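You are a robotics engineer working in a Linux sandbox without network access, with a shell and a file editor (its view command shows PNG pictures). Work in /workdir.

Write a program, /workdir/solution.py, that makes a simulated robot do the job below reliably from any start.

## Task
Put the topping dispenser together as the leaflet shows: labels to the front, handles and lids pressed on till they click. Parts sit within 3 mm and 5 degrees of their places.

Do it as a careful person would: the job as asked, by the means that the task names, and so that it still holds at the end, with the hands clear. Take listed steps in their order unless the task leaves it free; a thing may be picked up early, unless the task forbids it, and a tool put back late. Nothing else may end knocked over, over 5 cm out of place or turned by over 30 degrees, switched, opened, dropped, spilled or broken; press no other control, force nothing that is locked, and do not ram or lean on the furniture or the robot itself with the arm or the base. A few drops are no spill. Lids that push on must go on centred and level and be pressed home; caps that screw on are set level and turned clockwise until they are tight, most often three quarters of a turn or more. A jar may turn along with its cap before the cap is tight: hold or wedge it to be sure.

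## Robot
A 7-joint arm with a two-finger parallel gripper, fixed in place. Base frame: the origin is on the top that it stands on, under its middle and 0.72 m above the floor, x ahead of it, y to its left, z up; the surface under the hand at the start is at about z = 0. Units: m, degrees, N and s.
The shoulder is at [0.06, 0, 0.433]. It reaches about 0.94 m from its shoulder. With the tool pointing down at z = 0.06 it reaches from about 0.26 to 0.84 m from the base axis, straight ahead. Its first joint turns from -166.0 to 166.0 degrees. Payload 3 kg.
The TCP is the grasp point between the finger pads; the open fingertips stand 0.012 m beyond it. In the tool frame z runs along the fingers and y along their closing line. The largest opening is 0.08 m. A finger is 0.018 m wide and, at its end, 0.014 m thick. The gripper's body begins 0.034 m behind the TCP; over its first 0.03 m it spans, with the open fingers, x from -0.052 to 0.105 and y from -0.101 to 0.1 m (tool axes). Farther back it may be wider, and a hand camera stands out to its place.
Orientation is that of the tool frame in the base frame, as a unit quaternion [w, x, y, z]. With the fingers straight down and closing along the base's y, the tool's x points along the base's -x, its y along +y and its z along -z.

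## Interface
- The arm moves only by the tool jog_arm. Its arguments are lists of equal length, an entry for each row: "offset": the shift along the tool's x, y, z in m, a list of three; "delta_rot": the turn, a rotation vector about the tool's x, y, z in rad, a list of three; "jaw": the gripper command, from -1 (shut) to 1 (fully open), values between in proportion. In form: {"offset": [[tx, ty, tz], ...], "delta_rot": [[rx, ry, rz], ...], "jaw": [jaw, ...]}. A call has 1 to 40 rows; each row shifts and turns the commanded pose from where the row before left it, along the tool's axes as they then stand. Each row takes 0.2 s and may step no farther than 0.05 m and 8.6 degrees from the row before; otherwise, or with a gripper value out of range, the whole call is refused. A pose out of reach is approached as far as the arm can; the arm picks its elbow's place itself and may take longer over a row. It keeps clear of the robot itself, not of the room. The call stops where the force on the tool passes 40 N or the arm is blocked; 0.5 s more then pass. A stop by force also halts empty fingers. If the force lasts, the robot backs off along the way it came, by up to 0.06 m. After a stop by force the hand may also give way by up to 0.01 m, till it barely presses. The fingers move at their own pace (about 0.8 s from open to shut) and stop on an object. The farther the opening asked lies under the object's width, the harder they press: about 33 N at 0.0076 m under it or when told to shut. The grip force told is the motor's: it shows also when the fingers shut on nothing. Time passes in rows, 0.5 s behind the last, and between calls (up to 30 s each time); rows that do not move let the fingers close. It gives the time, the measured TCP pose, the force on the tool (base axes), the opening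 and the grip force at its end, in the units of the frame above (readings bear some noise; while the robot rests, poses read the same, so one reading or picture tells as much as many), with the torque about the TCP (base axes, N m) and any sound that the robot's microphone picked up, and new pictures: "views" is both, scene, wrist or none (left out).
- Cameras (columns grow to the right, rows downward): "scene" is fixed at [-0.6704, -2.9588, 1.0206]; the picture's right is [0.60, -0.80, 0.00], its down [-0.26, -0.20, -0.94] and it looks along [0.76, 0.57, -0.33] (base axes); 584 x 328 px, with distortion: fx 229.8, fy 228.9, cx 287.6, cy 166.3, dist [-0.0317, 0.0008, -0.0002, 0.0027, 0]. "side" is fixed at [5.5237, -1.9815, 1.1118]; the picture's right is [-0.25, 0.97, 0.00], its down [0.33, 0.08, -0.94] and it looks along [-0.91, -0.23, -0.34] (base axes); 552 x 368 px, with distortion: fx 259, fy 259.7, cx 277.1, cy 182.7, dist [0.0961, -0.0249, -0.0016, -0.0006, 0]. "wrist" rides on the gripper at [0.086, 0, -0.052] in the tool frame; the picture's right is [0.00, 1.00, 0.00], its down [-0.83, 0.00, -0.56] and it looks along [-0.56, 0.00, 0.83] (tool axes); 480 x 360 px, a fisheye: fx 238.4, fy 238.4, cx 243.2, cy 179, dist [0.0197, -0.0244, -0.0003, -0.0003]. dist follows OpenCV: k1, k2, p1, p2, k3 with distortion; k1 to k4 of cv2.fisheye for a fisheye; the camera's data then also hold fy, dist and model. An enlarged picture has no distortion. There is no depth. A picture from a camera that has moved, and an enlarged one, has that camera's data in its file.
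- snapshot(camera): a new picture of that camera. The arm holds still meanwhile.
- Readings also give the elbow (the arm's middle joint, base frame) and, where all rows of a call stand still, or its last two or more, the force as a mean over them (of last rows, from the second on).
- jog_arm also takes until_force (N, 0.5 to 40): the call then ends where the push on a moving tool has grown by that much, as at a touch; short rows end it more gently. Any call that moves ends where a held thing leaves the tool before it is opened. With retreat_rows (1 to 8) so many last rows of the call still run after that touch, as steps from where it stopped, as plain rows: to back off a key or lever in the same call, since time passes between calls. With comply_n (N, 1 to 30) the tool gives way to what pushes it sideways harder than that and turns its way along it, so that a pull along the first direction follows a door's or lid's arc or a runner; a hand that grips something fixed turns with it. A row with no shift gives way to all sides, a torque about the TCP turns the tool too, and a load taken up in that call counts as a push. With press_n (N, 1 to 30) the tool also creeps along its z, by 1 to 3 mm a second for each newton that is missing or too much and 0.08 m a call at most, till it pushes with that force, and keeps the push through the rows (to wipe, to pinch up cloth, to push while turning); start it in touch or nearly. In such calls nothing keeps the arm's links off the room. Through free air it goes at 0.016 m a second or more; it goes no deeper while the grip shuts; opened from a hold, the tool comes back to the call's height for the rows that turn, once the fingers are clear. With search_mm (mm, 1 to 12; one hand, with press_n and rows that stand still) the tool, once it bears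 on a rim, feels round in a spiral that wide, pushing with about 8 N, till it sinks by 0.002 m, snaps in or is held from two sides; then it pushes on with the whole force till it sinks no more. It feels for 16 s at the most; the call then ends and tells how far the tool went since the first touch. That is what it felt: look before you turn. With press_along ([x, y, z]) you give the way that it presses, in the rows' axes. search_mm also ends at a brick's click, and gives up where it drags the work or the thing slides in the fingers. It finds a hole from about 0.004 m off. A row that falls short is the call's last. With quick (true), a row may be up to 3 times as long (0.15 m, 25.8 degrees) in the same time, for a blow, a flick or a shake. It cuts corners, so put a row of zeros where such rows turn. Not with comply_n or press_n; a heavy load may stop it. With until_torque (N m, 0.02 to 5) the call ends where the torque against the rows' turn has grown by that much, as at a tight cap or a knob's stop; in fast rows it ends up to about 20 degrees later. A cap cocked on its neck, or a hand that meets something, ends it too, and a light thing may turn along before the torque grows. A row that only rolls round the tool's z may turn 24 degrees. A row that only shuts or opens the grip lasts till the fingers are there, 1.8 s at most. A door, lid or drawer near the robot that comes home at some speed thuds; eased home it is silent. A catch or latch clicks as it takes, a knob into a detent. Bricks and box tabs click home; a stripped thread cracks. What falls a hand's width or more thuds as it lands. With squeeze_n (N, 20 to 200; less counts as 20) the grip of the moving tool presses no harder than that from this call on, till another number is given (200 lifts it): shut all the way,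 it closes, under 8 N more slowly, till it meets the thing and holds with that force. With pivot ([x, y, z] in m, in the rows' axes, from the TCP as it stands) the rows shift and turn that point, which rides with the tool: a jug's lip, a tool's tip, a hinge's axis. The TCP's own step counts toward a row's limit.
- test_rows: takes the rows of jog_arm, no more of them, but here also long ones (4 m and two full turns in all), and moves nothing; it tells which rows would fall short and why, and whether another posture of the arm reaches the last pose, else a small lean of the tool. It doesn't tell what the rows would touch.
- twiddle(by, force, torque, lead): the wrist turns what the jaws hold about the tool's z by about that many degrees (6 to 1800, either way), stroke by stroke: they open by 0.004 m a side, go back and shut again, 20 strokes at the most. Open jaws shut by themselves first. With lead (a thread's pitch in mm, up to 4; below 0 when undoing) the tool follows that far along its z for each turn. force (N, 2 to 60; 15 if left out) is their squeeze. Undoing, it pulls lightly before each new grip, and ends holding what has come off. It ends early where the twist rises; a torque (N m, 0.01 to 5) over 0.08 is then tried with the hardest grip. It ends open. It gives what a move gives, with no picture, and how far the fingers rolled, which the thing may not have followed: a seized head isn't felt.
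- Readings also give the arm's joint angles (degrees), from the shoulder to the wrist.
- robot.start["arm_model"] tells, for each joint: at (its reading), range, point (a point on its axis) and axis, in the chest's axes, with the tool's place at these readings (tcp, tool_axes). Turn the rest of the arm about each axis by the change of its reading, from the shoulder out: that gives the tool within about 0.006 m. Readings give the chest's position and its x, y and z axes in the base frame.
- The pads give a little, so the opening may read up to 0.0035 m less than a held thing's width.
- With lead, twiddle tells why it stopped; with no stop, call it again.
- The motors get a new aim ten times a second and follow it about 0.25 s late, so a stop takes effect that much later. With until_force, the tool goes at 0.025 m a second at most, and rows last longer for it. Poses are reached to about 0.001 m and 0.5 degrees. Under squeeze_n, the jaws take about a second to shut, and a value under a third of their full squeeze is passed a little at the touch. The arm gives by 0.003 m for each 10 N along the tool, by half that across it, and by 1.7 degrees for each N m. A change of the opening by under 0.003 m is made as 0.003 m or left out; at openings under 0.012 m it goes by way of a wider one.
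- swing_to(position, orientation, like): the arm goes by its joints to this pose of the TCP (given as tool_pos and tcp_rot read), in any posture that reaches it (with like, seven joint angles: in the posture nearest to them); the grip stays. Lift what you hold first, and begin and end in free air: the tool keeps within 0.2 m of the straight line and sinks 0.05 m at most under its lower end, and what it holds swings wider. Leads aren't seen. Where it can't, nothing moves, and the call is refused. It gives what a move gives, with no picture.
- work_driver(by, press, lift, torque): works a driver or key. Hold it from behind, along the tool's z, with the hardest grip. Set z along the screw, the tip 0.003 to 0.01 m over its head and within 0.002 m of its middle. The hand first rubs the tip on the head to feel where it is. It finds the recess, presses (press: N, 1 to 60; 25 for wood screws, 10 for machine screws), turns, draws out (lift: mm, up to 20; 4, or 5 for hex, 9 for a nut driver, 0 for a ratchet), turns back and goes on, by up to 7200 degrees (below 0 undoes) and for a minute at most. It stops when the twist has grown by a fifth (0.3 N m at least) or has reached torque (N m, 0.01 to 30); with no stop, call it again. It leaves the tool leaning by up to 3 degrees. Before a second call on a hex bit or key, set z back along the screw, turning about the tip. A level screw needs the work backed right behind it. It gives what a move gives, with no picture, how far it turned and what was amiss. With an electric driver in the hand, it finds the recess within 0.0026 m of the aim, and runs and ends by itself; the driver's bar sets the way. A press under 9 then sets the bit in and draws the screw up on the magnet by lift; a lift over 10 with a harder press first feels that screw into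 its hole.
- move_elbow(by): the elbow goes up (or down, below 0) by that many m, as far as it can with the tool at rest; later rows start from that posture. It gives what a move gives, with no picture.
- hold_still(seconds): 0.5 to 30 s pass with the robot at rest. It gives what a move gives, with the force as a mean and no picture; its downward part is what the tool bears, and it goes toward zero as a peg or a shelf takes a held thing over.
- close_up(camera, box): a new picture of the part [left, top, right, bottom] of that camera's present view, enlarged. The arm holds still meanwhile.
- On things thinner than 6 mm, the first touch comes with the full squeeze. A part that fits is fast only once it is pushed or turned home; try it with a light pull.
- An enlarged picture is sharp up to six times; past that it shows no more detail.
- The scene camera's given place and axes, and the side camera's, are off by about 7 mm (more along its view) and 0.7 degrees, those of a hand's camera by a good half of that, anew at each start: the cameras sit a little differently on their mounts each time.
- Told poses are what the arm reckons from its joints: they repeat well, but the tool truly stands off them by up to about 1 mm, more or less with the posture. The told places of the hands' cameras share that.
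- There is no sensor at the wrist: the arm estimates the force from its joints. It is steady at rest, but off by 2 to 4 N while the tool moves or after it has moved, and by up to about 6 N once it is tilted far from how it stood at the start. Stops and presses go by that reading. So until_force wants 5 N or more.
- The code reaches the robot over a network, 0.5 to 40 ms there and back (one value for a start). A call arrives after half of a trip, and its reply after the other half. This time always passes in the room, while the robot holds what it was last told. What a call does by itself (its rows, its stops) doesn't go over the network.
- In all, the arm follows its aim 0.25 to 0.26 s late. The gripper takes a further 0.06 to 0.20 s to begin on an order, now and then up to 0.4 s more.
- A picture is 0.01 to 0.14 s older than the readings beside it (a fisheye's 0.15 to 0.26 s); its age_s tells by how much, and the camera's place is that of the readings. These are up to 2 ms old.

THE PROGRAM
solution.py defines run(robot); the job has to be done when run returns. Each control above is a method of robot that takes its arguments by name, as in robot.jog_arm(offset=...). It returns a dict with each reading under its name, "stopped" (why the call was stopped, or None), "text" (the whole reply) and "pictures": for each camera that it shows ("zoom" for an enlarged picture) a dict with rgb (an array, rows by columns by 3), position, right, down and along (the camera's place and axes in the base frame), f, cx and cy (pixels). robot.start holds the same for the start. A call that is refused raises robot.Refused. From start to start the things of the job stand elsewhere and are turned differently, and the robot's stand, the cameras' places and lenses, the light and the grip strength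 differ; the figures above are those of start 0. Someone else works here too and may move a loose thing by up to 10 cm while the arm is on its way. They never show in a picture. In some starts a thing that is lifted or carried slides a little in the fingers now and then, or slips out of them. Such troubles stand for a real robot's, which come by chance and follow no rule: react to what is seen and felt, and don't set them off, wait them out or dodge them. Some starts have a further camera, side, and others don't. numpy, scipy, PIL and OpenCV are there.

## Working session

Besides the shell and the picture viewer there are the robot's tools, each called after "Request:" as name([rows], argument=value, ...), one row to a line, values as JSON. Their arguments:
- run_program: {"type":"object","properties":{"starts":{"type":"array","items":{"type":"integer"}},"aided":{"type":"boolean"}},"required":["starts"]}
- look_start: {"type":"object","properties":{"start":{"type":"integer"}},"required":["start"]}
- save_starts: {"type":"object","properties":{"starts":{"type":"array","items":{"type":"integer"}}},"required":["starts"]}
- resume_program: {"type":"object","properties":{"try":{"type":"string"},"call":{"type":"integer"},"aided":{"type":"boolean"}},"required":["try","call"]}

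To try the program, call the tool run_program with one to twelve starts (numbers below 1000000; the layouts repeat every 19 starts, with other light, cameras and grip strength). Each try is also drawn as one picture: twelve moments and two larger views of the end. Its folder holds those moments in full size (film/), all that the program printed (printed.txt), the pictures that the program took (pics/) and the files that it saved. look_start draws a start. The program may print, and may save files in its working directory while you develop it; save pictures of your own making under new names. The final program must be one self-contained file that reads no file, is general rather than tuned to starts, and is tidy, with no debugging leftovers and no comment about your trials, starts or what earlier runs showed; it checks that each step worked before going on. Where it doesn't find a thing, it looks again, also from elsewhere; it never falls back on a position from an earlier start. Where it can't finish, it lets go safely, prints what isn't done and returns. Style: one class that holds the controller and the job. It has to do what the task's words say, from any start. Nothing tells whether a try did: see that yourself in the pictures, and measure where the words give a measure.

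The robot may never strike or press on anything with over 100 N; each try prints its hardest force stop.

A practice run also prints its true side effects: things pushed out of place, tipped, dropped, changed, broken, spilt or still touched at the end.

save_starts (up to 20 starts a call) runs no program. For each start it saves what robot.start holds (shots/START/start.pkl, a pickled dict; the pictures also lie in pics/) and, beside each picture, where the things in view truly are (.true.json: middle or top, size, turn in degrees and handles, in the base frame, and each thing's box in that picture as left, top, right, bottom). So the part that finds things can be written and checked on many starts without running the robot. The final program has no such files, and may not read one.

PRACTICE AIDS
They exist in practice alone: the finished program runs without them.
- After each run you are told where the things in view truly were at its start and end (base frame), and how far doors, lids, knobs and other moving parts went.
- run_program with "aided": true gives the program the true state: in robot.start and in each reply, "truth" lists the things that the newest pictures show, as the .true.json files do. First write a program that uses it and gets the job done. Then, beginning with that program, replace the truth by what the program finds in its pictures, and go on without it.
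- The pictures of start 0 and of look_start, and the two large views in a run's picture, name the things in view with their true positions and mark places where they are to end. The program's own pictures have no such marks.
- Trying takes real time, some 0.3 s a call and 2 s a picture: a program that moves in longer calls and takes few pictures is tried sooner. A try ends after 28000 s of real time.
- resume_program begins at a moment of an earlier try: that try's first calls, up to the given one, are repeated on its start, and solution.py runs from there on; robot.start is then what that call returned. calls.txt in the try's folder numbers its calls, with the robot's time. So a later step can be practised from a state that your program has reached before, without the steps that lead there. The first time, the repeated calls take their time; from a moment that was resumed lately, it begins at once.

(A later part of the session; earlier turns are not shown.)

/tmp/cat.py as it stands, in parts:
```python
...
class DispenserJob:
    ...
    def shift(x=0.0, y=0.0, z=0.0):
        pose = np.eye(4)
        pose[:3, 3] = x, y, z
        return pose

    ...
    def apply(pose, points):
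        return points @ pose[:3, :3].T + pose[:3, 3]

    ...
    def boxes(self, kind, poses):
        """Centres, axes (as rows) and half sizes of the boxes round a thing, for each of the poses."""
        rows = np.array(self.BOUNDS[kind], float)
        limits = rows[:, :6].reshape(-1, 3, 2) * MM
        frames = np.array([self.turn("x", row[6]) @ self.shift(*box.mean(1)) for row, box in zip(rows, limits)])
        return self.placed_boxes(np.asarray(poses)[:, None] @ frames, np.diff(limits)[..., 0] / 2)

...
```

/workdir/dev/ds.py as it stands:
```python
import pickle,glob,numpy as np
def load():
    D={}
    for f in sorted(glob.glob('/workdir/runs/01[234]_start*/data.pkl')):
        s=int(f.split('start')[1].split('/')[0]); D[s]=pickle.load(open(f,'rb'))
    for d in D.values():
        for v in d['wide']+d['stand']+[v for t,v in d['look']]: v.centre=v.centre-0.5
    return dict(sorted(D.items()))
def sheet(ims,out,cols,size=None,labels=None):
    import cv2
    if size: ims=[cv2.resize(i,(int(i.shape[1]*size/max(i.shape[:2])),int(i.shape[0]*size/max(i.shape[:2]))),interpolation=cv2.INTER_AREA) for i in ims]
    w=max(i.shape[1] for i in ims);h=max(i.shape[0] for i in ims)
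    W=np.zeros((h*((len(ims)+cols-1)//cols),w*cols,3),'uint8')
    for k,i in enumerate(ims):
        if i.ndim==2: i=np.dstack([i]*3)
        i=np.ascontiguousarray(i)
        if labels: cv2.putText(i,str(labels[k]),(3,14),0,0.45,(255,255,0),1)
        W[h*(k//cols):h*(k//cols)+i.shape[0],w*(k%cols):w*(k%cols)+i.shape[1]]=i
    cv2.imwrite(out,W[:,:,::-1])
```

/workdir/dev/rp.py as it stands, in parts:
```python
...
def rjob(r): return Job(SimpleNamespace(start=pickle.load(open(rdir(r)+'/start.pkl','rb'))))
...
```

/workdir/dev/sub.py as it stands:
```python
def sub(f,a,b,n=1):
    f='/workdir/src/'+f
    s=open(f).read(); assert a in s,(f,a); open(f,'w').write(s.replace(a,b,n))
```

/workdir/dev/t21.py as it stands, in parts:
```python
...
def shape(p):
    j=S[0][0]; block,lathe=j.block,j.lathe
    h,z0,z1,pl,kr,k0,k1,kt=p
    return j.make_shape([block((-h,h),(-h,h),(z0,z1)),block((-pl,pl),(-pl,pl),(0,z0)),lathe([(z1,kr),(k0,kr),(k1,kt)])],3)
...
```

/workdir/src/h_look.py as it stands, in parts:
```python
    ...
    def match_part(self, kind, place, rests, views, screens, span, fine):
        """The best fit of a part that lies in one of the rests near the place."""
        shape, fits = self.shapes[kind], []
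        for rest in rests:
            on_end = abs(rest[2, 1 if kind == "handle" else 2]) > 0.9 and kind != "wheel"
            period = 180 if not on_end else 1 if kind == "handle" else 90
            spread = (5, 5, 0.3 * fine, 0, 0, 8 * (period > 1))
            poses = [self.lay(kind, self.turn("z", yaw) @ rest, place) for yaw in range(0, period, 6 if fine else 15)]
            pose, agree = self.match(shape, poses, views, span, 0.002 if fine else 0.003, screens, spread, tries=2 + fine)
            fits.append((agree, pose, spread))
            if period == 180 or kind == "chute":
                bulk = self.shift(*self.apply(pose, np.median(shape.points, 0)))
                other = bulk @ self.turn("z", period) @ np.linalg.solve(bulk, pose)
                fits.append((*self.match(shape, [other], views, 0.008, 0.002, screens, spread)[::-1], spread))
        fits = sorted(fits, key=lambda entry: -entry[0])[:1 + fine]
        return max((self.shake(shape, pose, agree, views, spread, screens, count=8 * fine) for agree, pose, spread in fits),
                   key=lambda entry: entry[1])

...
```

```bash
cd /workdir && cat src/i_grasp* src/j_act*
```

```text
    # --------------------------------------------------------------- planning

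    def fitted(self, kind, slot):
        """The part of that kind in the slot, or None."""
        return next((thing for thing in self.things if thing.kind == kind and thing.slot == slot), None)

    def loose(self, kind=None):
        return [thing for thing in self.things
                if thing.kind in self.PARTS and thing.slot is None and kind in (None, thing.kind)]

    def mate(self, kind, slot):
        return self.stand if kind == "chute" else self.fitted(self.PARTS[kind].onto, slot)

    def goal(self, kind, slot, like=None):
        """Where the part belongs; of its like turns, the one nearest to the given pose."""
        pose = self.mate(kind, slot).pose @ self.shift(*np.array(self.PARTS[kind].place) * MM)
        if kind == "chute":
            pose = pose @ self.shift(0.1 * slot - 0.05)
        return pose if like is None else self.twin(kind, pose, like)

    def twin(self, kind, pose, like):
        axis, step = self.PARTS[kind].twins
        return max((pose @ self.turn(axis, angle) for angle in range(0, 360, step)),
                   key=lambda other: np.sum(other[:3, :3] * like[:3, :3]))

    def grasps(self, part, tilts, aside=False):
        """Ways to take a part where it lies; with aside, also those that only serve to move it."""
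        x, y, z = np.eye(3)
        ring = [self.turn("z" if part.kind == "lid" else "y", angle)[:3, 0] for angle in range(0, 180, 15)]
        holds = {
            "chute": [((0, 0, 70), (x, y), 56, 0)],
            "wheel": [((0, -36.5, 0.5), ring[::4], 8, 0), ((0, -39.5, 5), ring[:1], 8, 15)],
            "handle": [((0, -3, 0), ring, 32, 0), ((0, -7, 0), ring[:1], 32, 5), ((0, -7, 5), ring[:1], 32, 12)],
            "hopper": [((0, 0, 80), (x, y), 56, 0)],
            "lid": [((0, 0, 24), ring, 18, 0)],
        }[part.kind]
        if aside:
            holds += {"chute": [((0, 0, 22), (x, y), 44, 20)], "wheel": [((0, 7, 0), (x,), 40, 5), ((0, 40, 0), (x,), 8, 15)],
                      "handle": [], "hopper": [((0, 0, 22), (x, y), 56, 20)], "lid": [((0, 0, 8), (x, y), 56, 20)]}[part.kind]
        found = []
        for point, ways, width, cost in holds:
            for way, side, tilt in itertools.product(ways, (1, -1), tilts):
                way = side * part.pose[:3, :3] @ way
                if abs(way[2]) < 0.13:
                    lean = np.radians(abs(tilt))
                    tip = (12 * np.cos(lean) + 9 * np.sin(lean)) * MM
                    place = self.apply(part.pose, np.array(point) * MM)
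                    place[2] = max(place[2] + (tip - 12 * MM) * (part.kind == "lid"), tip + 2.5 * MM)
                    tool = self.tool_pose(place, np.degrees(np.arctan2(-way[0], way[1])), tilt)
                    found.append(SimpleNamespace(grip=np.linalg.solve(tool, part.pose), width=width * MM, tilt=tilt,
                                                 opening=min(80, width + 22) * MM, cost=cost + abs(tilt) / 2))
        body = self.hand_at([np.linalg.inv(grasp.grip) for grasp in found] + [np.eye(4)], 0, 6)
        clear = self.separation(body, self.thing(part.kind, None, np.eye(4))) > 2 * MM
        return [grasp for grasp, good in zip(found, clear) if good]

    def strain(self, part, tools, opening, backs=((0, 0, 0), (0, 0, 0.04), (0, 0, 0.08))):
        """How awkward each tool pose and the way to it are: infinite where they can't be, and BLOCKED
        more for each loose part that is in the way."""
        tools, things = np.array(tools), self.others(part)
        movable = np.array([thing.kind in self.PARTS and thing.slot is None for thing in things])
        gaps, room = np.ones((len(tools), len(things))), np.full(len(tools), 90.0)
        gaps[:, 0] = self.lowest(self.hand_at(tools, 0, 6))
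        for back in [*backs, None]:
            usable = (gaps[:, ~movable].min(1) > 2 * MM) & (room > 3)
            if back is not None and usable.any():
                nearer, less = self.clearance(self.shift(*back) @ tools[usable], opening, things)
                gaps[usable], room[usable] = np.minimum(gaps[usable], nearer), np.minimum(room[usable], less)
        blocks = movable & (gaps < 4 * MM)
        costs = 60 * np.exp(-np.where(blocks, 1, gaps).min(1).clip(0) / (6 * MM)) + 2 * np.maximum(0, 22 - room)
        return np.where(usable, costs + self.BLOCKED * blocks.sum(1), np.inf)

    def in_the_way(self, part, grasp):
        tool, things = part.pose @ np.linalg.inv(grasp.grip), [thing for thing in self.loose() if thing is not part]
        gaps = self.clearance([self.shift(z=up) @ tool for up in (0, 0.04, 0.08)], grasp.opening, things)[0]
        return [thing for thing, gap in zip(things, gaps.T) if gap.min() < 4 * MM]

    def best_grasps(self, part, grasps, count):
        """The easiest of the grasps, with the strain of the pick added to their cost."""
        for opening in {grasp.opening for grasp in grasps}:
            group = [grasp for grasp in grasps if grasp.opening == opening]
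            tools = [part.pose @ np.linalg.inv(grasp.grip) for grasp in group]
            for grasp, cost in zip(group, self.strain(part, tools, opening)):
                grasp.cost += cost + 25 * sum(self.gap(grip, grasp.grip)[1] < 25 for grip in part.failed)
        return sorted((grasp for grasp in grasps if np.isfinite(grasp.cost)), key=lambda grasp: grasp.cost)[:count]

    def ready(self, part):
        """Whether the part lies on the table the same way up as it is to be fitted."""
        return abs(part.pose[2, 1]) < 0.3 if part.kind in ("wheel", "handle") else part.pose[2, 2] > 0.9

    def plan_fit(self, part, slot):
        """The best way to take the part from where it lies to its slot, or None."""
        spec, goal = self.PARTS[part.kind], self.goal(part.kind, slot)
        grasps = self.best_grasps(part, self.grasps(part, range(-30, 41, 10)), 100) if self.ready(part) else []
        if not grasps:
            return None
        axis, step = spec.twins
        angles = range(0, 360, step) if axis == "z" else (0, -15, 15, -30, 30)
        options = list(itertools.product(grasps, angles))
        tools = [goal @ self.turn(axis, angle) @ np.linalg.inv(grasp.grip) for grasp, angle in options]
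        out = -goal[:3, :3] @ spec.way * (spec.depth + 15) * MM
        costs = self.strain(part, tools, grasps[0].width + 0.01, [(0, 0, 0), out, (0, 0, 0.05), out + (0, 0, 0.025)])
        costs += [grasp.cost + abs(angle) / 3 * (axis == "y") for grasp, angle in options]
        best = costs.argmin()
        if np.isfinite(costs[best]):
            return SimpleNamespace(part=part, grasp=options[best][0], tool=tools[best], slot=slot, cost=costs[best])
        return None

    def free_spots(self, part, count=8):
        """The most open places among those between which the parts lay, and the room round them."""
        cells = self.level(0)[::4, ::4].reshape(-1, 3)
        reach = np.linalg.norm(cells[:, :2] - self.shoulder[:2], axis=1)
        inside = (cells[:, :2] @ self.table[:, :2].T + self.table[:, 2]).max(1) < 0
        cells = cells[inside & (reach > 0.24) & (reach < 0.66)]
        posts = self.placed_boxes(np.array([[self.shift(*cell[:2], 0.03)] for cell in cells]), [MM, MM, 0.03])
        room = np.min([self.separation(posts, thing) for thing in self.others(part)], 0)
        spots = []
        for index in np.argsort(-room):
            if room[index] > 0.05 and all(np.linalg.norm(cells[index] - spot) > 0.05 for spot, _ in spots):
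                spots.append((cells[index], room[index]))
        return spots[:count]

    def plan_move(self, part, slot=None, keep_clear=None):
        """The best way to set the part down elsewhere, turned toward the way up that it needs, or None.

        With slot, it is to be easy to fit from there; with keep_clear, out of the way of that plan.
        """
        if self.ready(part):
            pairs = [(grasp, grasp.tilt) for grasp in self.best_grasps(part, self.grasps(part, range(-20, 41, 10), True), 6)]
        else:
            quarter = 72 if part.kind == "handle" else 90
            pairs = [(grasp, grasp.tilt + way * quarter) for way in (-1, 1)
                     for grasp in self.best_grasps(part, self.grasps(part, [-way * tilt for tilt in (25, 36, 47, 58)], True), 24)]
            pairs = [pair for pair in pairs if self.righted(part, self.tool_pose((0, 0, 0), 0, pair[1]) @ pair[0].grip)
                     and self.lowest(self.hand_at([self.set_down(part, *pair, (0, 0), 0)], 0, 6))[0] > 2 * MM]
            pairs = sorted(pairs, key=lambda pair: pair[0].cost)[:4]
        options = [SimpleNamespace(part=part, grasp=grasp, tool=self.set_down(part, grasp, tilt, spot[:2], yaw), slot=None,
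                                   cost=grasp.cost + 400 * max(0, 0.14 - room))
                   for (grasp, tilt), (spot, room), yaw in itertools.product(pairs, self.free_spots(part), range(0, 360, 30))]
        if not options:
            return None
        costs = self.strain(part, [option.tool for option in options], max(grasp.opening for grasp, _ in pairs))
        if keep_clear is not None:
            hand = self.hand_at([keep_clear.part.pose @ np.linalg.inv(keep_clear.grasp.grip)], 0.08)
            for index in np.flatnonzero(np.isfinite(costs)):
                placed = self.thing(part.kind, None, options[index].tool @ options[index].grasp.grip)
                costs[index] += self.BLOCKED * (self.separation(hand, placed)[0] < 0.015)
        for option, cost in zip(options, costs):
            option.cost += cost if cost < self.BLOCKED else np.inf
        options = sorted((option for option in options if np.isfinite(option.cost)), key=lambda option: option.cost)
        if slot is None or not options:
            return options[0] if options else None
        home, tried = part.pose, []
        for option in options:
            part.pose = self.rested(part.kind, option.tool @ option.grasp.grip)
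            if len(tried) < 8 and all(self.gap(part.pose, pose)[1] > 40 or self.gap(part.pose, pose)[0] > 0.1 for _, pose in tried):
                then = self.plan_fit(part, slot) if self.ready(part) else option
                option.cost += then.cost if then else 10 * self.BLOCKED
                tried.append((option, part.pose))
                if then and then.cost < 70:
                    break
        part.pose = home
        return min((option for option, _ in tried), key=lambda option: option.cost)

    def righted(self, part, pose):
        """Whether the part, let go at the pose, is nearer to the way up that it needs."""
        pose = self.rested(part.kind, pose)
        return abs(pose[2, 1]) < 0.3 if part.kind == "handle" else pose[2, 2] > part.pose[2, 2] + 0.3

    def set_down(self, part, grasp, tilt, place, yaw):
        """The tool pose at which the held part touches the table at the place."""
        tool, shape = self.tool_pose((0, 0, 0), yaw, tilt), self.shapes[part.kind]
        middle, corners = (self.apply(tool @ grasp.grip, points) for points in (shape.middle, shape.corners))
        return self.shift(*(place - middle[:2]), -corners[:, 2].min()) @ tool

    def rested(self, kind, pose):
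        """The pose in which a part comes to lie on the table when it is let go at the pose."""
        ups = np.array(self.PARTS[kind].rests, float)
        if kind in ("wheel", "handle"):
            pose = max((pose @ self.turn("y", angle) for angle in range(0, 360, 60 if kind == "wheel" else 5)),
                       key=lambda other: other[2, 2])
        else:
            ups = np.vstack([self.apply(self.turn("z", angle), ups) for angle in range(0, 360, 90)])
        up = max(ups @ pose[:3, :3].T, key=lambda way: way[2])
        return self.lay(kind, self.upright(up) @ pose, self.apply(pose, self.shapes[kind].middle)[:2])

    def upright(self, up):
        """The least turn that makes the direction point up."""
        axis = np.cross(up, (0, 0, 1)) + (1e-9, 0, 0)
        return self.screw(np.r_[0, 0, 0, axis / np.linalg.norm(axis) * np.arctan2(np.hypot(*up[:2]), up[2])])

    def lay(self, kind, pose, place):
        """The pose shifted so that the part lies on the table with its middle over the place."""
        shape = self.shapes[kind]
        return self.shift(*(place - self.apply(pose, shape.middle)[:2]), -self.apply(pose, shape.corners)[:, 2].min()) @ pose

    def cramped(self):
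        """The loose parts that will be much harder to take once the steps up to theirs are done."""
        def ease(part):
            grasps = self.best_grasps(part, self.grasps(part, range(-20, 41, 10), True), 1)
            return grasps[0].cost % self.BLOCKED if grasps else np.inf

        real, parts = self.things, self.loose()
        now, later = [ease(part) for part in parts], {}
        self.things = list(real)
        for kind in self.PARTS:
            self.things += [self.thing(kind, None, self.goal(kind, slot), slot) for slot in (0, 1)]
            later.update({index: ease(part) for index, part in enumerate(parts) if part.kind == kind})
        self.things = real
        self.log("cramped", [(part.kind, now[index], later[index]) for index, part in enumerate(parts) if later[index] > 15])  #D
        return [part for index, part in enumerate(parts) if later[index] > now[index] + 40]

    def plan(self, kind, slot):
        """The next move toward getting a part into the slot."""
        parts = [part for part in self.loose(kind) if kind != "hopper" or part.colour == self.colours[slot]]
        if not parts:
            raise RuntimeError(f"no {kind} is to be seen")
        plans = [self.plan_fit(part, slot) for part in parts
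                 if self.ready(part) and (kind != "hopper" or self.find_label(part))]
        if min((plan.cost for plan in plans if plan), default=np.inf) > 0.8 * self.BLOCKED:
            plans += [self.plan_move(part, slot) for part in parts]
        plan = min(filter(None, plans), key=lambda plan: plan.cost + 40 * (plan.slot is None), default=None)
        if not any(thing.slot is not None for thing in self.things):
            plan = next(filter(None, map(self.plan_move, self.cramped())), plan)
        for _ in range(3):
            blockers = self.in_the_way(plan.part, plan.grasp) if plan else []
            if blockers:
                plan = self.plan_move(blockers[0], keep_clear=plan)
        if plan is None:
            raise RuntimeError(f"there is no way to take a {kind} and fit it")
        return plan

    # --------------------------------------------------------------- handling

    def feel(self, goal, force=8, step=0.004):
        """Goes straight toward the goal until something resists. False if something did."""
        free = self.jog(self.line(self.tool, goal, step), rest=2, until_force=force)
        if self.held and not self.holding():
            raise RuntimeError(f"the {self.held.kind} slipped out of the fingers")
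        return free

    def holding(self):
        return self.held is not None and self.reading["grip_width"] > self.width - 4 * MM

    def take(self, part, grasp):
        """Takes hold of a loose part and lifts it."""
        self.set_jaw(grasp.opening)
        self.go(self.shift(z=0.08) @ part.pose @ np.linalg.inv(grasp.grip))
        self.look_again(part)
        tool = part.pose @ np.linalg.inv(grasp.grip)
        if not (self.settle(self.shift(z=0.08) @ tool, 2 * MM) and self.feel(tool, step=0.005)
                and self.settle(tool, 0.6 * MM)):
            raise RuntimeError(f"the hand can't get down to the {part.kind}")
        self.look_again(part)
        distance, angle = self.gap(part.pose, tool @ grasp.grip)
        if distance > 3 * MM or angle > 5:
            raise RuntimeError(f"the {part.kind} has moved")
        self.set_jaw(0)
        self.log("width", self.reading["grip_width"], self.force)  #D
        if abs(self.reading["grip_width"] - grasp.width + 0.7 * MM) > 3.5 * MM:
            self.set_jaw(grasp.opening)
            self.forget(part)
            raise RuntimeError(f"the fingers missed the {part.kind}")
        self.held, self.grip, self.width, self.taken_at = part, grasp.grip, grasp.width, tool
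        self.move(self.line(self.tool, self.shift(z=0.05) @ tool, 0.008))

    def let_go(self, opening, rest=0):
        """Opens the fingers and lifts the hand off the part."""
        self.held = None
        self.set_jaw(opening)
        self.move([self.tool] * rest + self.line(self.tool, self.shift(z=0.06) @ self.tool, 0.01), rest=3)

    def held_outline(self):
        return self.outline(self.thing(self.held.kind, None, self.tool @ self.grip), 0.008)

    def put_down(self, tool):
        """Sets the held part on the table, with the hand at about that pose."""
        part = self.held
        self.go(self.shift(z=0.04) @ tool)
        view = self.close_up(self.held_outline())
        self.measure_grip(view)
        self.show("put", view, [(part.kind, self.tool @ self.grip)])  #D
        if part.kind not in ("wheel", "handle") and self.ready(part):
            tool = self.rested(part.kind, tool @ self.grip) @ np.linalg.inv(self.grip)
        tool = self.shift(z=-self.apply(tool @ self.grip, self.shapes[part.kind].corners)[:, 2].min()) @ tool
        self.settle(self.shift(z=0.03) @ tool, MM)
        self.feel(self.shift(z=-MM) @ tool, 6, 0.003)
        self.log("put", part.kind, self.delta(tool, self.tool), self.force)  #D
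        part.pose = self.rested(part.kind, self.tool @ self.grip)
        self.let_go(self.width + 0.008, 3)

    def align(self, slot, like, back):
        """Brings the held part before its place, by a picture that shows both.

        Returns the tool's pose with the part home, and the way that leads there.
        """
        part, spec = self.held, self.PARTS[self.held.kind]
        mate = self.mate("wheel" if part.kind == "handle" else part.kind, slot)
        target = self.thing(part.kind, None, self.goal(part.kind, slot))
        view = self.close_up(np.vstack([self.held_outline(), self.outline(target, 0.02)]))
        self.measure_grip(view)
        self.show("align", view, [(part.kind, self.tool @ self.grip), (mate.kind, mate.pose)])  #D
        self.measure_mate(mate, view)
        goal = self.goal(part.kind, slot, like @ self.grip)
        tool, way = goal @ np.linalg.inv(self.grip), goal[:3, :3] @ spec.way
        if not self.settle(self.shift(*-way * (spec.depth + back) * MM) @ tool):
            raise RuntimeError("the arm can't get there")
        return tool, way

    def push_in(self, tool, way):
        """Lowers the held part into its place. False if it didn't get there."""
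        self.feel(self.shift(*way * 2 * MM) @ tool, 8, 0.002)
        self.log("push", self.short(tool, way) * 1000, self.delta(tool, self.tool, self.stand.pose), self.force, self.truth(self.held, self.tool @ self.grip, True))  #D
        return self.short(tool, way) < 1.5 * MM

    def short(self, tool, way):
        return (tool[:3, 3] - self.tool[:3, 3]) @ way

    def press(self, way, limit, count):
        """Presses on step by step, up to the limit (N), until there is a click. False if none came."""
        for _ in range(count):
            if "snap" in self.heard or -self.force @ way > limit:
                break
            stopped = not self.jog([self.shift(*way * 1.5 * MM) @ self.tool], rest=3)
            self.log("press", self.force)  #D
            if stopped:
                break
        return "snap" in self.heard

    def push_handle(self, tool, way):
        """Presses the held handle onto its shaft, which slides back by its play, and draws that forward again."""
        home = self.shift(*way * self.PLAY) @ tool
        self.feel(self.shift(*way * 2 * MM) @ home, 7, 0.002)
        self.log("push", self.short(home, way) * 1000, self.delta(home, self.tool, self.stand.pose), self.force, self.heard, self.truth(self.held, self.tool @ self.grip, True))  #D
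        clicked = "snap" in self.heard or self.short(home, way) < 5 * MM and self.press(way, 11, 3)
        if clicked:
            self.settle(tool)
        return clicked

    def push_lid(self, tool, way):
        """Presses the held lid onto its hopper; if it sticks half way in, it is let fall level first."""
        self.push_in(tool, way)
        if 2.5 * MM < self.short(tool, way) < 5 * MM:
            self.set_jaw(self.width + 0.005)
            self.set_jaw(0)
        clicked = self.short(tool, way) < 5 * MM and self.press(way, 45, 14)
        self.jog([self.shift(*way * self.GIVE * min(0, self.force @ way)) @ self.tool], rest=3)
        return clicked

    def seat(self, plan):
        """Fits the held part into its slot and lets go of it."""
        part, spec = self.held, self.PARTS[self.held.kind]
        way = (plan.tool @ self.grip)[:3, :3] @ spec.way
        push = {"handle": self.push_handle, "lid": self.push_lid}.get(part.kind, self.push_in)
        self.go(self.shift(*-way * (spec.depth + 15) * MM) @ plan.tool)
        self.align(plan.slot, plan.tool, 5)
        for _ in range(4):
            tool, way = self.align(plan.slot, plan.tool, 2)
            self.heard = ""
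            if push(tool, way):
                break
            self.move(self.line(self.tool, self.shift(*-way * (spec.depth + 8) * MM) @ tool, 0.004), rest=3)
        else:
            raise RuntimeError(f"the {part.kind} doesn't go in")
        part.slot = plan.slot
        part.pose = self.goal(part.kind, plan.slot)
        self.let_go(self.width + 0.01)
        self.sits(part, self.close_up(self.outline(part, 0.015)))

    def sits(self, part, view):
        """Whether the view shows the part in its place."""
        pose, agree = self.refit(part, part.pose, view, 0.004, (2, 2, 2, 1, 1, 2), shakes=4)
        seen = self.edges(view, self.shapes[part.kind], part.pose, [*self.screens(part), *self.hand(view)])[2].sum()
        self.log("seated", part.kind, agree, seen, self.delta(part.pose, pose, self.stand.pose), self.truth(part, rel=True)); self.show("seated", view, [(part.kind, pose)])  #D
        return agree > 0.35

    # -------------------------------------------------------------------- job

    def recover(self):
        """Frees the hand after a step that failed; a part that it holds goes back to where it lay."""
        self.jog([], rest=4)
        if self.held and not self.holding():
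            self.log("DROPPED", self.held.kind)  #D
            self.forget(self.held)
            self.held = None
        self.jog(self.line(self.tool, self.shift(z=0.06) @ self.tool, 0.01), rest=2)
        if self.held:
            self.put_down(self.taken_at)

    def install(self, kind, slot):
        """Gets a part of the kind into the slot, clearing the way for it and trying again as needed."""
        trouble = None
        for _ in range(12):
            plan = None
            try:
                if trouble:
                    self.recover()
                    trouble = None
                self.find_missing()
                plan = self.plan(kind, slot)
                self.log("PLAN", kind, slot, plan.part.kind, "fit" if plan.slot is not None else "move", plan.grasp.tilt, plan.cost, self.to_polar(plan.tool))  #D
                self.take(plan.part, plan.grasp)
                if plan.slot is not None:
                    return self.seat(plan)
                self.put_down(plan.tool)
            except RuntimeError as error:
                self.log("ERROR", kind, slot, error)  #D
                trouble = error
                if plan:
                    plan.part.failed.append(plan.grasp.grip)
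                if self.fitted(kind, slot):
                    return None
        raise trouble or RuntimeError(f"no {kind} could be brought into place")

    def withdraw(self):
        """Lets go of what is still held, on the table, and lifts the hand clear."""
        for _ in range(3):
            try:
                self.recover()
                break
            except RuntimeError:
                continue
        if self.held:
            self.feel(self.shift(z=-self.tool[2, 3]) @ self.tool, 6)
            self.let_go(self.width + 0.01)
        self.jog(self.line(self.tool, self.shift(z=max(0, 0.4 - self.tool[2, 3])) @ self.tool), rest=2)

    def run(self):
        try:
            self.survey()
            slots = sorted((0, 1), key=lambda slot: self.to_polar(self.goal("chute", slot) @ self.DOWN)[0])
            for kind, slot in itertools.product(self.PARTS, slots):
                self.install(kind, slot)
        except RuntimeError as error:
            print("Stopped:", error)
        self.withdraw()
        undone = [f"{self.SIDES[slot]} {kind}" for kind in self.PARTS for slot in (0, 1) if not self.fitted(kind, slot)]
        print("Not fitted: " + ", ".join(undone) if undone else "The dispenser is put together.")


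def run(robot):
    DispenserJob(robot).run()
```

```bash
cd /workdir && cat dev/dbg.py dev/build.py dev/sub.py dev/lg.sh dev/sh.py dev/rp.py dev/t25.py; ls dev runs | head -120
```

```text
import time as _time, pickle as _pickle
_KIND={'dispenser stand':'stand','chute':'chute','paddle wheel':'wheel','green hopper':'hopper','orange hopper':'hopper','dispenser handle':'handle','hopper lid':'lid','leaflet':'leaflet'}
_T0=_time.time(); _LOG=open('log.txt','w'); _N=[0]; _TR=[[]]
def _fmt(x):
    if isinstance(x,(float,np.floating)): return '%.3g'%x if abs(x)<1 else '%.2f'%x
    if isinstance(x,np.ndarray): return '['+' '.join(_fmt(float(round(v,3))) for v in x.ravel())+']'
    if isinstance(x,(list,tuple)): return '('+' '.join(_fmt(v) for v in x)+')'
    if isinstance(x,dict): return '{'+' '.join('%s:%s'%(k,_fmt(v)) for k,v in x.items())+'}'
    return str(x)
def _log(self,*a):
    _LOG.write('%4.0f %4.0f '%(_time.time()-_T0,self.reading.get('clock',0))+' '.join(_fmt(x) for x in a)+'\n'); _LOG.flush()
def _delta(self,a,b,axes=None):
    R=np.eye(3) if axes is None else axes[:3,:3]
    return np.r_[(b[:3,3]-a[:3,3])@R*1000,Rotation.from_matrix(b[:3,:3]@a[:3,:3].T).as_rotvec(degrees=True)@R].round(1)
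def _truth(self,thing,pose=None,rel=False):
    pose=thing.pose if pose is None else pose
    c=self.apply(pose,self.shapes[thing.kind].middle)
    ts=[t for t in _TR[0] if _KIND.get(t['name'])==thing.kind]
    if not ts: return 'T-'
    t=min(ts,key=lambda t:np.linalg.norm(t['centre']-c)); yaw=np.degrees(np.arctan2(pose[1,0],pose[0,0]))
    per={'chute':180,'lid':90,'handle':180}.get(thing.kind,360)
    out='T'+_fmt(((c-t['centre'])*1000).round(1))+' y%.1f t%s'%((yaw-t['yaw']+per/2)%per-per/2,t['tilt'])
    st=[u for u in _TR[0] if u['name']=='dispenser stand']
    if rel and st: out+=' rel'+_fmt(((np.array(t['centre'])-[*st[0]['centre'][:2],0])@self.turn('z',st[0]['yaw'])[:3,:3]*1000).round(1))+' %d'%((t['yaw']-st[0]['yaw']+180)%360-180)
    return out
def _show(self,name,v,items):
    _N[0]+=1; sc=1.5
    im=cv2.resize((255*(v.rgb/255.)**0.6).astype('uint8'),None,fx=sc,fy=sc,interpolation=cv2.INTER_CUBIC)
    for kind,pose in items:
        shape=self.shapes[kind]
        idx,n,w=self.edges(v,shape,pose,[*[(self.shapes[k],p) for k,p in items if p is not pose],*self.hand(v)])
        if not len(idx): continue
        p=self.project(v,self.apply(pose,shape.points[idx])); m,c=self.find_edges(v,p,n,2)
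        for q,mm,cc in zip(p,m,c):
            col=(0,255,0) if abs(mm)<0.8 and cc>0.3 else (255,255,0) if abs(mm)<1.5 and cc>0.3 else (255,0,255)
            cv2.circle(im,tuple(int(round(x*8)) for x in (q+0.5)*sc-0.5),10,col,-1,cv2.LINE_AA,3)
    cv2.imwrite('d%03d_%s_%s.jpg'%(_N[0],name,items[0][0]),im[::-1,::-1,::-1])
    keep={k:x for k,x in vars(v).items() if k not in('tones','hand')}
    _pickle.dump(dict(view=keep,items=items,mount=self.mount,grip=self.grip,things=[(t.kind,t.colour,t.pose,t.slot,t is self.held) for t in self.things],truth=_TR[0]),open('d%03d.pkl'%_N[0],'wb'))
    self.log('   pic',_N[0])
class _Spy:
    def __init__(s,r): s.r=r; s.start=r.start; s.Refused=r.Refused; _pickle.dump(r.start,open('start.pkl','wb'))
    def __getattr__(s,n):
        f=getattr(s.r,n)
        def call(**k):
            out=f(**k)
            if out.get('truth'): _TR[0]=out['truth']
            return out
        return call
DispenserJob.log=_log; DispenserJob.delta=_delta; DispenserJob.truth=_truth; DispenserJob.show=_show
def run(robot):
    try: DispenserJob(_Spy(robot)).run()
    except Exception:
        import traceback; traceback.print_exc(); _LOG.write(traceback.format_exc()); _LOG.flush()
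import sys,glob,re
src=''.join(open(f).read() for f in sorted(glob.glob('/workdir/src/*.py')))
if len(sys.argv)>1:
    src+=''.join('\n\n'+open('/workdir/dev/'+a+'.py').read() for a in sys.argv[1:])
else:
    src=''.join(l for l in src.splitlines(True) if not l.rstrip().endswith('#D'))
open('/workdir/solution.py','w').write(src); compile(src,'solution.py','exec'); print(len(src.splitlines()),'lines')
def sub(f,a,b,n=1):
    f='/workdir/src/'+f
    s=open(f).read(); assert a in s,(f,a); open(f,'w').write(s.replace(a,b,n))
#!/bin/bash
# lg.sh run [pattern] : short view of the logs
for d in /workdir/runs/$1_start${3:-*}; do echo "== $d"; grep -v " pic \|None stopped in row" $d/log.txt | grep -E "${2:-ERROR|push|press|ROUTE|astray|REFUSED|swing off|Trace|Error|missing|\*}" | cut -c6-${W:-190}; done
import sys,glob,cv2
sys.path.insert(0,'/workdir/dev')
from ds import sheet
# usage: sh.py size cols run:n,n,n ...
size,cols=int(sys.argv[1]),int(sys.argv[2]); ims=[];lab=[]
for a in sys.argv[3:]:
    run,ns=a.split(':')
    d=glob.glob('/workdir/runs/%s_start%s'%tuple(run.split('_')))[0]
    for n in ns.split(','):
        for f in sorted(glob.glob(d+('/d%03d_*.jpg'%int(n) if n.isdigit() else '/d*_%s*.jpg'%n))):
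            ims.append(cv2.imread(f)[:,:,::-1]); lab.append(run+' '+f.split('/')[-1][:-4])
sheet(ims,'/tmp/a.png',cols,size,lab)
from off import *
import json,pickle
def rdir(r): return glob.glob('/workdir/runs/%s_start%s'%tuple(r.split('_')))[0]
def rjob(r): return Job(SimpleNamespace(start=pickle.load(open(rdir(r)+'/start.pkl','rb'))))
def rviews(j,r,cam='wrist'):
    out=[]
    for f in sorted(glob.glob(rdir(r)+'/pics/*_%s.json'%cam)):
        p=json.load(open(f)); p['rgb']=cv2.imread(f[:-4]+'png')[:,:,::-1].copy()
        v=j.read_picture(p); v.tool=v.told@np.linalg.inv(j.LENS); v.opening=0.08; v.name=f.split('/')[-1]; out.append(v)
    return out
def rstate(r,n):
    j=rjob(r); d=pickle.load(open(rdir(r)+'/d%03d.pkl'%n,'rb')); j.mount=d['mount']; j.grip=d['grip']; j.things=[]
    for k,c,P,slot,held in d['things']:
        t=j.thing(k,c,P); t.slot=slot; j.things.append(t)
        if held: j.held=t
        if k=='stand': j.stand=t
    v=SimpleNamespace(**d['view']); j.tool=v.tool; j.reading=dict(j.reading,grip_width=v.opening)
    return j,v,d
from ih import *
kind=sys.argv[1]
for f in sorted(glob.glob('runs/0[12][09]_start*/d*_study_%s.jpg'%kind)):
    r=f.split('/')[1].replace('start',''); n=int(f.split('/')[-1][1:4])
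    if r=='020_0': continue
    j,v,d=rstate(r,n); part=[t for t in j.things if t.kind==kind][-1]
    t=tpose3(j,kind,d,d['items'][0][1])
    if t is None or np.linalg.norm(t['centre'][:2]-j.middle(part)[:2])>0.03: continue
    t0=time.time()
    pose,a=j.match_part(kind,j.middle(part)[:2],j.lying(kind,True),[v],j.screens(part),0.02,True)
    yaw=np.degrees(np.arctan2(pose[1,0],pose[0,0])); per={'chute':180,'lid':90,'handle':1,'hopper':90}.get(kind,360)
    e=(j.apply(pose,j.shapes[kind].middle)-t['centre'])*1000; ey=(yaw-t['yaw']+per/2)%per-per/2
    if np.abs(e).max()>2.2 or abs(ey)>2 or a<0.6: print(r,n,'%.2f'%a,e.round(1),'%.1f'%ey,'%.1fs'%(time.time()-t0))
    else: print('.',end='')
dev:
aid.py
base.py
build.py
cal.py
collect.py
dbg.py
dims.py
ds.py
e1.py
e2.py
e3.py
e4.py
exp1.py
ih.py
lg.sh
maps.py
meas.py
meas2.py
mounts.pkl
mounts_true.pkl
off.py
pk.py
rp.py
sh.py
sheet.py
sub.py
t1.py
t10.py
t11.py
t12.py
t13.py
t14.py
t2.py
t20.py
t21.py
t22.py
t23.py
t24.py
t25.py
t3.py
t4.py
t5.py
t6.py
t7.py
t8.py
t9.py
v1.py
x1.py

runs:
002_start9
003_start9
004_start9
005_start9
006_start17
007_start17
008_start17
009_start17
010_start17
011_start17
012_start0
012_start9
013_start1
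013_start11
013_start12
013_start13
013_start18
013_start2
013_start4
013_start5
013_start6
013_start8
014_start10
014_start14
014_start15
014_start16
014_start17
014_start3
014_start7
015_start1
016_start10
017_start10
017_start12
018_start10
019_start10
019_start12
019_start13
019_start9
020_start0
020_start1
020_start12
020_start13
020_start18
020_start2
020_start3
020_start6
020_start7
020_start9
021_start18
```

```bash
cd /workdir && cat dev/ih.py dev/off.py | head -60; python3 - <<'E'
import sys; sys.path.insert(0,'dev')
from rp import *
j=rjob('020_1')
s=j.shapes['wheel']; print(np.median(s.points,0), s.middle)
s=j.shapes['chute']; print(np.median(s.points,0), s.middle)
s=j.shapes['handle']; print(np.median(s.points,0), s.middle)
E
time python3 dev/t25.py wheel
```

```text
from rp import *
import os
def tpose3(j,kind,d,pose):
    c=j.apply(pose,j.shapes[kind].middle)
    ts=[t for t in d['truth'] if KIND.get(t['name'])==kind]
    if not ts: return None
    return min(ts,key=lambda t:np.linalg.norm(t['centre']-c))
def inhand(kind,runs='02*'):
    """(run,n,job,view,truth,first) with job.grip = grip as taken"""
    for dd in sorted(glob.glob('/workdir/runs/%s_start*'%runs)):
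        r=dd.split('/')[-1].replace('start',''); g=None; cnt=0
        for f in sorted(glob.glob(dd+'/d*_%s.jpg'%kind)):
            n=int(f.split('/')[-1][1:4]); name=f.split('/')[-1].split('_')[1]
            if name=='take':
                d=pickle.load(open(dd+'/d%03d.pkl'%n,'rb')); g=np.linalg.solve(d['view']['tool'],d['items'][0][1]); cnt=0
            elif name in('align','put') and g is not None:
                j,v,d=rstate(r,n); j.grip=g; t=tpose3(j,kind,d,d['items'][0][1]); cnt+=1
                if t is not None and j.held is not None: yield r,n,j,v,t,cnt
def terr(j,kind,pose,t):
    e=(j.apply(pose,j.shapes[kind].middle)-t['centre'])*1000
    ax=pose[:3,1] if kind in('wheel','handle') else pose[:3,2]
    tilt=np.degrees(np.arccos(ax[2]))
    return e@j.tool[:3,:3], tilt, t['tilt']
import sys,glob,numpy as np,cv2,time
sys.path.insert(0,'/workdir/dev')
from ds import load,sheet
from types import SimpleNamespace
def source():
    return ''.join(open(f).read() for f in sorted(glob.glob('/workdir/src/*.py')))
NS={}
exec(compile(source(),'/tmp/cat.py','exec'),NS); open('/tmp/cat.py','w').write(source())
Job=NS['DispenserJob']; MM=0.001
Job.log=lambda self,*a:None
def job(d):
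    return Job(SimpleNamespace(start=d['start']))
KIND={'dispenser stand':'stand','chute':'chute','paddle wheel':'wheel','green hopper':'hopper','orange hopper':'hopper','dispenser handle':'handle','hopper lid':'lid','leaflet':'leaflet'}
def tpose(j,t):
    k=KIND[t['name']]
    return j.shift(t['centre'][0],t['centre'][1],0.018 if k=='wheel' else 0)@j.turn('z',t['yaw'])
def draw(j,v,items,scale=2,screens=(),gamma=0.7):
    im=cv2.resize((255*(v.rgb/255.)**gamma).astype('uint8'),None,fx=scale,fy=scale,interpolation=cv2.INTER_CUBIC)
    for shape,pose in items:
        idx,n,w=j.edges(v,shape,pose,[*screens,*j.hand(v)])
        if not len(idx): continue
        p=j.project(v,j.apply(pose,shape.points[idx])); m,c=j.find_edges(v,p,n,2)
        for q,mm,cc in zip(p,m,c):
            col=(0,255,0) if abs(mm)<0.8 and cc>0.3 else (255,255,0) if abs(mm)<1.5 and cc>0.3 else (255,0,255)
            cv2.circle(im,tuple(int(round(x*8)) for x in (q+0.5)*scale-0.5),8,col,-1,cv2.LINE_AA,3)
    return im[::-1,::-1]
def err(j,a,b):
    s=j.between(a,b); return np.r_[s[:3]*1000,np.degrees(s[3:])]
np.set_printoptions(precision=2,suppress=True,linewidth=170)
[ 0.  0. -0.] [ 0.  0. -0.]
[0.   0.   0.05] [0.   0.   0.04]
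[ 0.  0. -0.] [0. 0. 0.]
.....019_13 4 0.66 [  4.1 -14.   -0.6] -179.8 0.6s
...019_13 36 0.69 [  4.4 -13.   -0.3] -179.4 0.9s
.019_13 42 0.71 [  4.4 -13.   -0.4] -179.6 0.9s
...019_9 21 0.67 [  5.9 -12.6  -0.3] -179.8 1.0s
019_9 24 0.70 [  5.6 -12.3  -0.3] -179.4 1.0s
019_9 27 0.69 [  5.8 -12.7  -0.3] -179.3 1.0s
019_9 30 0.67 [  6.  -12.7  -0.4] -179.8 1.0s
019_9 33 0.71 [  5.8 -12.6  -0.3] -179.4 1.0s
019_9 36 0.70 [  5.8 -12.7  -0.3] -179.7 1.0s
019_9 39 0.67 [  5.8 -12.8  -0.4] -179.8 1.0s
.......020_13 4 0.67 [  4.8 -13.1  -0.3] -179.6 0.6s
.....020_3 3 0.59 [  6.  -13.2  -0.3] -179.6 0.5s
.....020_6 51 0.79 [-0.7 -0.2 -0.4] 179.5 1.0s
.....
real	0m40.173s
user	0m39.917s
sys	0m0.432s
```

```bash
cd /workdir && python3 - <<'E'
import sys; sys.path.insert(0,'dev')
from sub import sub
sub('h_look.py',"bulk = self.shift(*self.apply(pose, np.median(shape.points, 0)))","bulk = self.shift(*self.boxes(kind, [pose])[0][0, 0])")
E
time python3 dev/t25.py wheel
```

```text
.........................................020_6 51 0.79 [-0.7 -0.2 -0.4] 179.5 1.0s
.....
real	0m42.897s
user	0m42.615s
sys	0m0.439s
```

```bash
cd /workdir && cat dev/t23.py; head -12 runs/020_start0/log.txt | cut -c1-220; for s in 1 2 3 6 7 9 12 13 18; do grep -E "^ *[0-9]+ +[0-9]+ (stand|calibrate)" runs/020_start$s/log.txt | cut -c1-200; done; python3 - <<'E'
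import glob,json,numpy as np
for s in range(19):
    try:
        t=json.load(open(glob.glob('/workdir/shots/%d/pics/*scene.true.json'%s)[0]))
    except Exception as e: print(s,e); continue
    if s==0: print(type(t), str(t)[:400])
E
ls shots shots/0 shots/0/pics
```

```text
from rp import *
for r in sys.argv[1:]:
    j=rjob(r); V=rviews(j,r)[:6]
    if len(V)<6 or 'wrist' in V[0].name and 0: pass
    V=[j.wide]+[v for v in V if not v.name.startswith('000')][:5]
    t=[t for t in pickle.load(open(rdir(r)+'/start.pkl','rb'))['truth'] if 'stand' in t['name']]
    print(r,[v.name for v in V[1:]],t[0]['centre'] if t else None)
    t0=time.time(); fits=j.search_large('stand',V,[0.1045],(0,180),0.028,8)
    print([(p[:2,3].round(2).tolist(),round(a,2)) for p,a in fits],time.time()-t0)
    print([p[:2,3].round(2).tolist() for p in j.sweep(j.shapes['stand'],[0.1045],V,8)])
    sheet([v.rgb[::-1,::-1] for v in V],'/tmp/a.png',3)
   2    2 astray 25.91 (7.30 -25.10 -23.00 135.00 -10.20 68.50 -9.90)
  34   21 stand (([0.327 -0.182] 0.42) ([-0.105 0.876] 0.439))
  58   21 leaflet (([0.629 0.641] 0.461) ([0.379 0.228] 0.569) ([0.011 -0.483] 0.517) ([0.421 0.274] 0.45))
  58   21 leaflet 0.569 T-
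  58   21 leaflet 0.517 T-
  58   21 leaflet 0.461 T-
  81   49 calibrate 4 0.2 [3.14 -4.14 4.76 -2.37 -11.34 -3.21]
  82   49 calibrate 0.225 [2.88 -5.61 4.06 -6.47 -10.41 1.03] T[-436.60 1045.90 -0.4] y-21.7 t0
  83   49 strips 0
 100   49 leaflet (([0.653 0.651] 0.631) ([0.655 0.65] 0.631) ([0.377 0.228] 0.637) ([0.02 -0.49] 0.521))
 100   49 leaflet 0.637 T-
 120   66 study hopper 0.426 1.00
  33   18 stand (([0.269 -0.187] 0.753) ([0.343 -0.255] 0.329))
  84   50 calibrate 4 0.888 [-0.418 3.24 -3.29 0.009 2.96 -11.82]
  85   50 calibrate 0.803 [-0.074 0.726 -2.76 -8.57 1.88 -7.70] T[-0.3 -0.3 -0.4] y0.1 t0
  35   20 stand (([0.337 0.247] 0.724) ([0.077 -0.709] 0.396))
  79   47 calibrate 4 0.89 [1.96 -1.80 2.58 0.497 -1.35 -5.33]
  80   47 calibrate 0.845 [1.84 -3.49 2.90 -5.36 -1.01 -5.35] T[0.4 -0.4 -0.4] y0.4 t0
  30   18 stand (([0.373 0.235] 0.64) ([-0.038 0.361] 0.348))
  68   47 calibrate 4 0.862 [-1.83 -0.737 2.21 -2.72 1.87 -3.69]
  70   47 calibrate 0.803 [-0.362 -2.07 2.81 -7.62 -2.77 -7.05] T[-1.30 -0.2 -0.4] y-0.3 t0
  29   21 stand (([0.385 -0.001] 0.48) ([0.732 0.829] 0.359))
  71   50 calibrate 4 0.89 [1.26 1.31 -11.53 6.64 2.89 -8.02]
  72   50 calibrate 0.856 [2.13 -0.728 -11.29 -0.258 -0.058 3.21] T[0.5 -0.9 -0.4] y0.0 t0
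  32   20 stand (([0.263 0.256] 0.663) ([0.016 0.374] 0.473))
  81   50 calibrate 4 0.888 [-0.326 0.938 0.144 -0.041 1.47 -10.67]
  81   50 calibrate 0.819 [-0.682 -1.19 0.799 -7.54 2.73 -6.04] T[0.6 0 -0.4] y0.2 t0
  30   19 stand (([0.298 0.314] 0.673) ([-0.01 0.354] 0.361))
  66   48 calibrate 4 0.88 [1.90 -3.17 -0.195 10.36 0.993 8.83]
  68   48 calibrate 0.842 [0.09 -4.80 -0.122 5.06 7.54 5.94] T[0.6 0.8 -0.4] y-0.4 t0
  34   19 stand (([0.443 -0.03] 0.465) ([-0.003 -0.268] 0.317))
  78   48 calibrate 4 0.854 [-0.096 5.38 6.89 -1.44 -1.58 2.22]
  79   48 calibrate 0.798 [0.226 3.65 8.03 -6.36 -3.30 11.80] T[-0.7 -0 -0.4] y0.1 t0
  31   20 stand (([0.291 0.252] 0.738) ([-0.08 0.333] 0.432))
  66   46 calibrate 4 0.881 [-6.43 -0.413 4.63 5.21 4.86 6.58]
  68   46 calibrate 0.85 [-6.50 -1.20 5.41 2.72 5.75 2.30] T[0.2 0.8 -0.4] y-0.1 t0
  27   19 stand (([0.281 0.223] 0.604) ([0.213 0.264] 0.37))
  65   49 calibrate 4 0.874 [1.36 0.975 7.10 6.26 -6.79 1.08]
  66   49 calibrate 0.805 [-0.414 -0.917 7.27 0.795 -1.06 -6.65] T[1.30 -0.7 -0.4] y-0.0 t0
<class 'dict'> {'time_s': 0.0, 'things': [{'name': 'dispenser stand', 'centre': [0.334, -0.171, 0.053], 'size': [0.21, 0.126, 0.105], 'yaw': 163.0, 'tilt': 0, 'foot_top_z': [0.0, 0.105], 'box': [138, 165, 160, 180]}, {'name': 'chute', 'centre': [0.182, -0.323, 0.042], 'size': [0.056, 0.056, 0.084], 'yaw': -76.0, 'tilt': 0, 'foot_top_z': [0.0, 0.084], 'box': [136, 176, 145, 185]}, {'name': 'paddle wheel', 'centre
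shots:
0
1
10
11
12
13
14
15
16
17
18
2
3
4
5
6
7
8
9

shots/0:
pics
start.pkl

shots/0/pics:
000_scene.json
000_scene.png
000_scene.true.json
000_side.json
000_side.png
000_side.true.json
000_wrist.json
000_wrist.png
000_wrist.true.json
```

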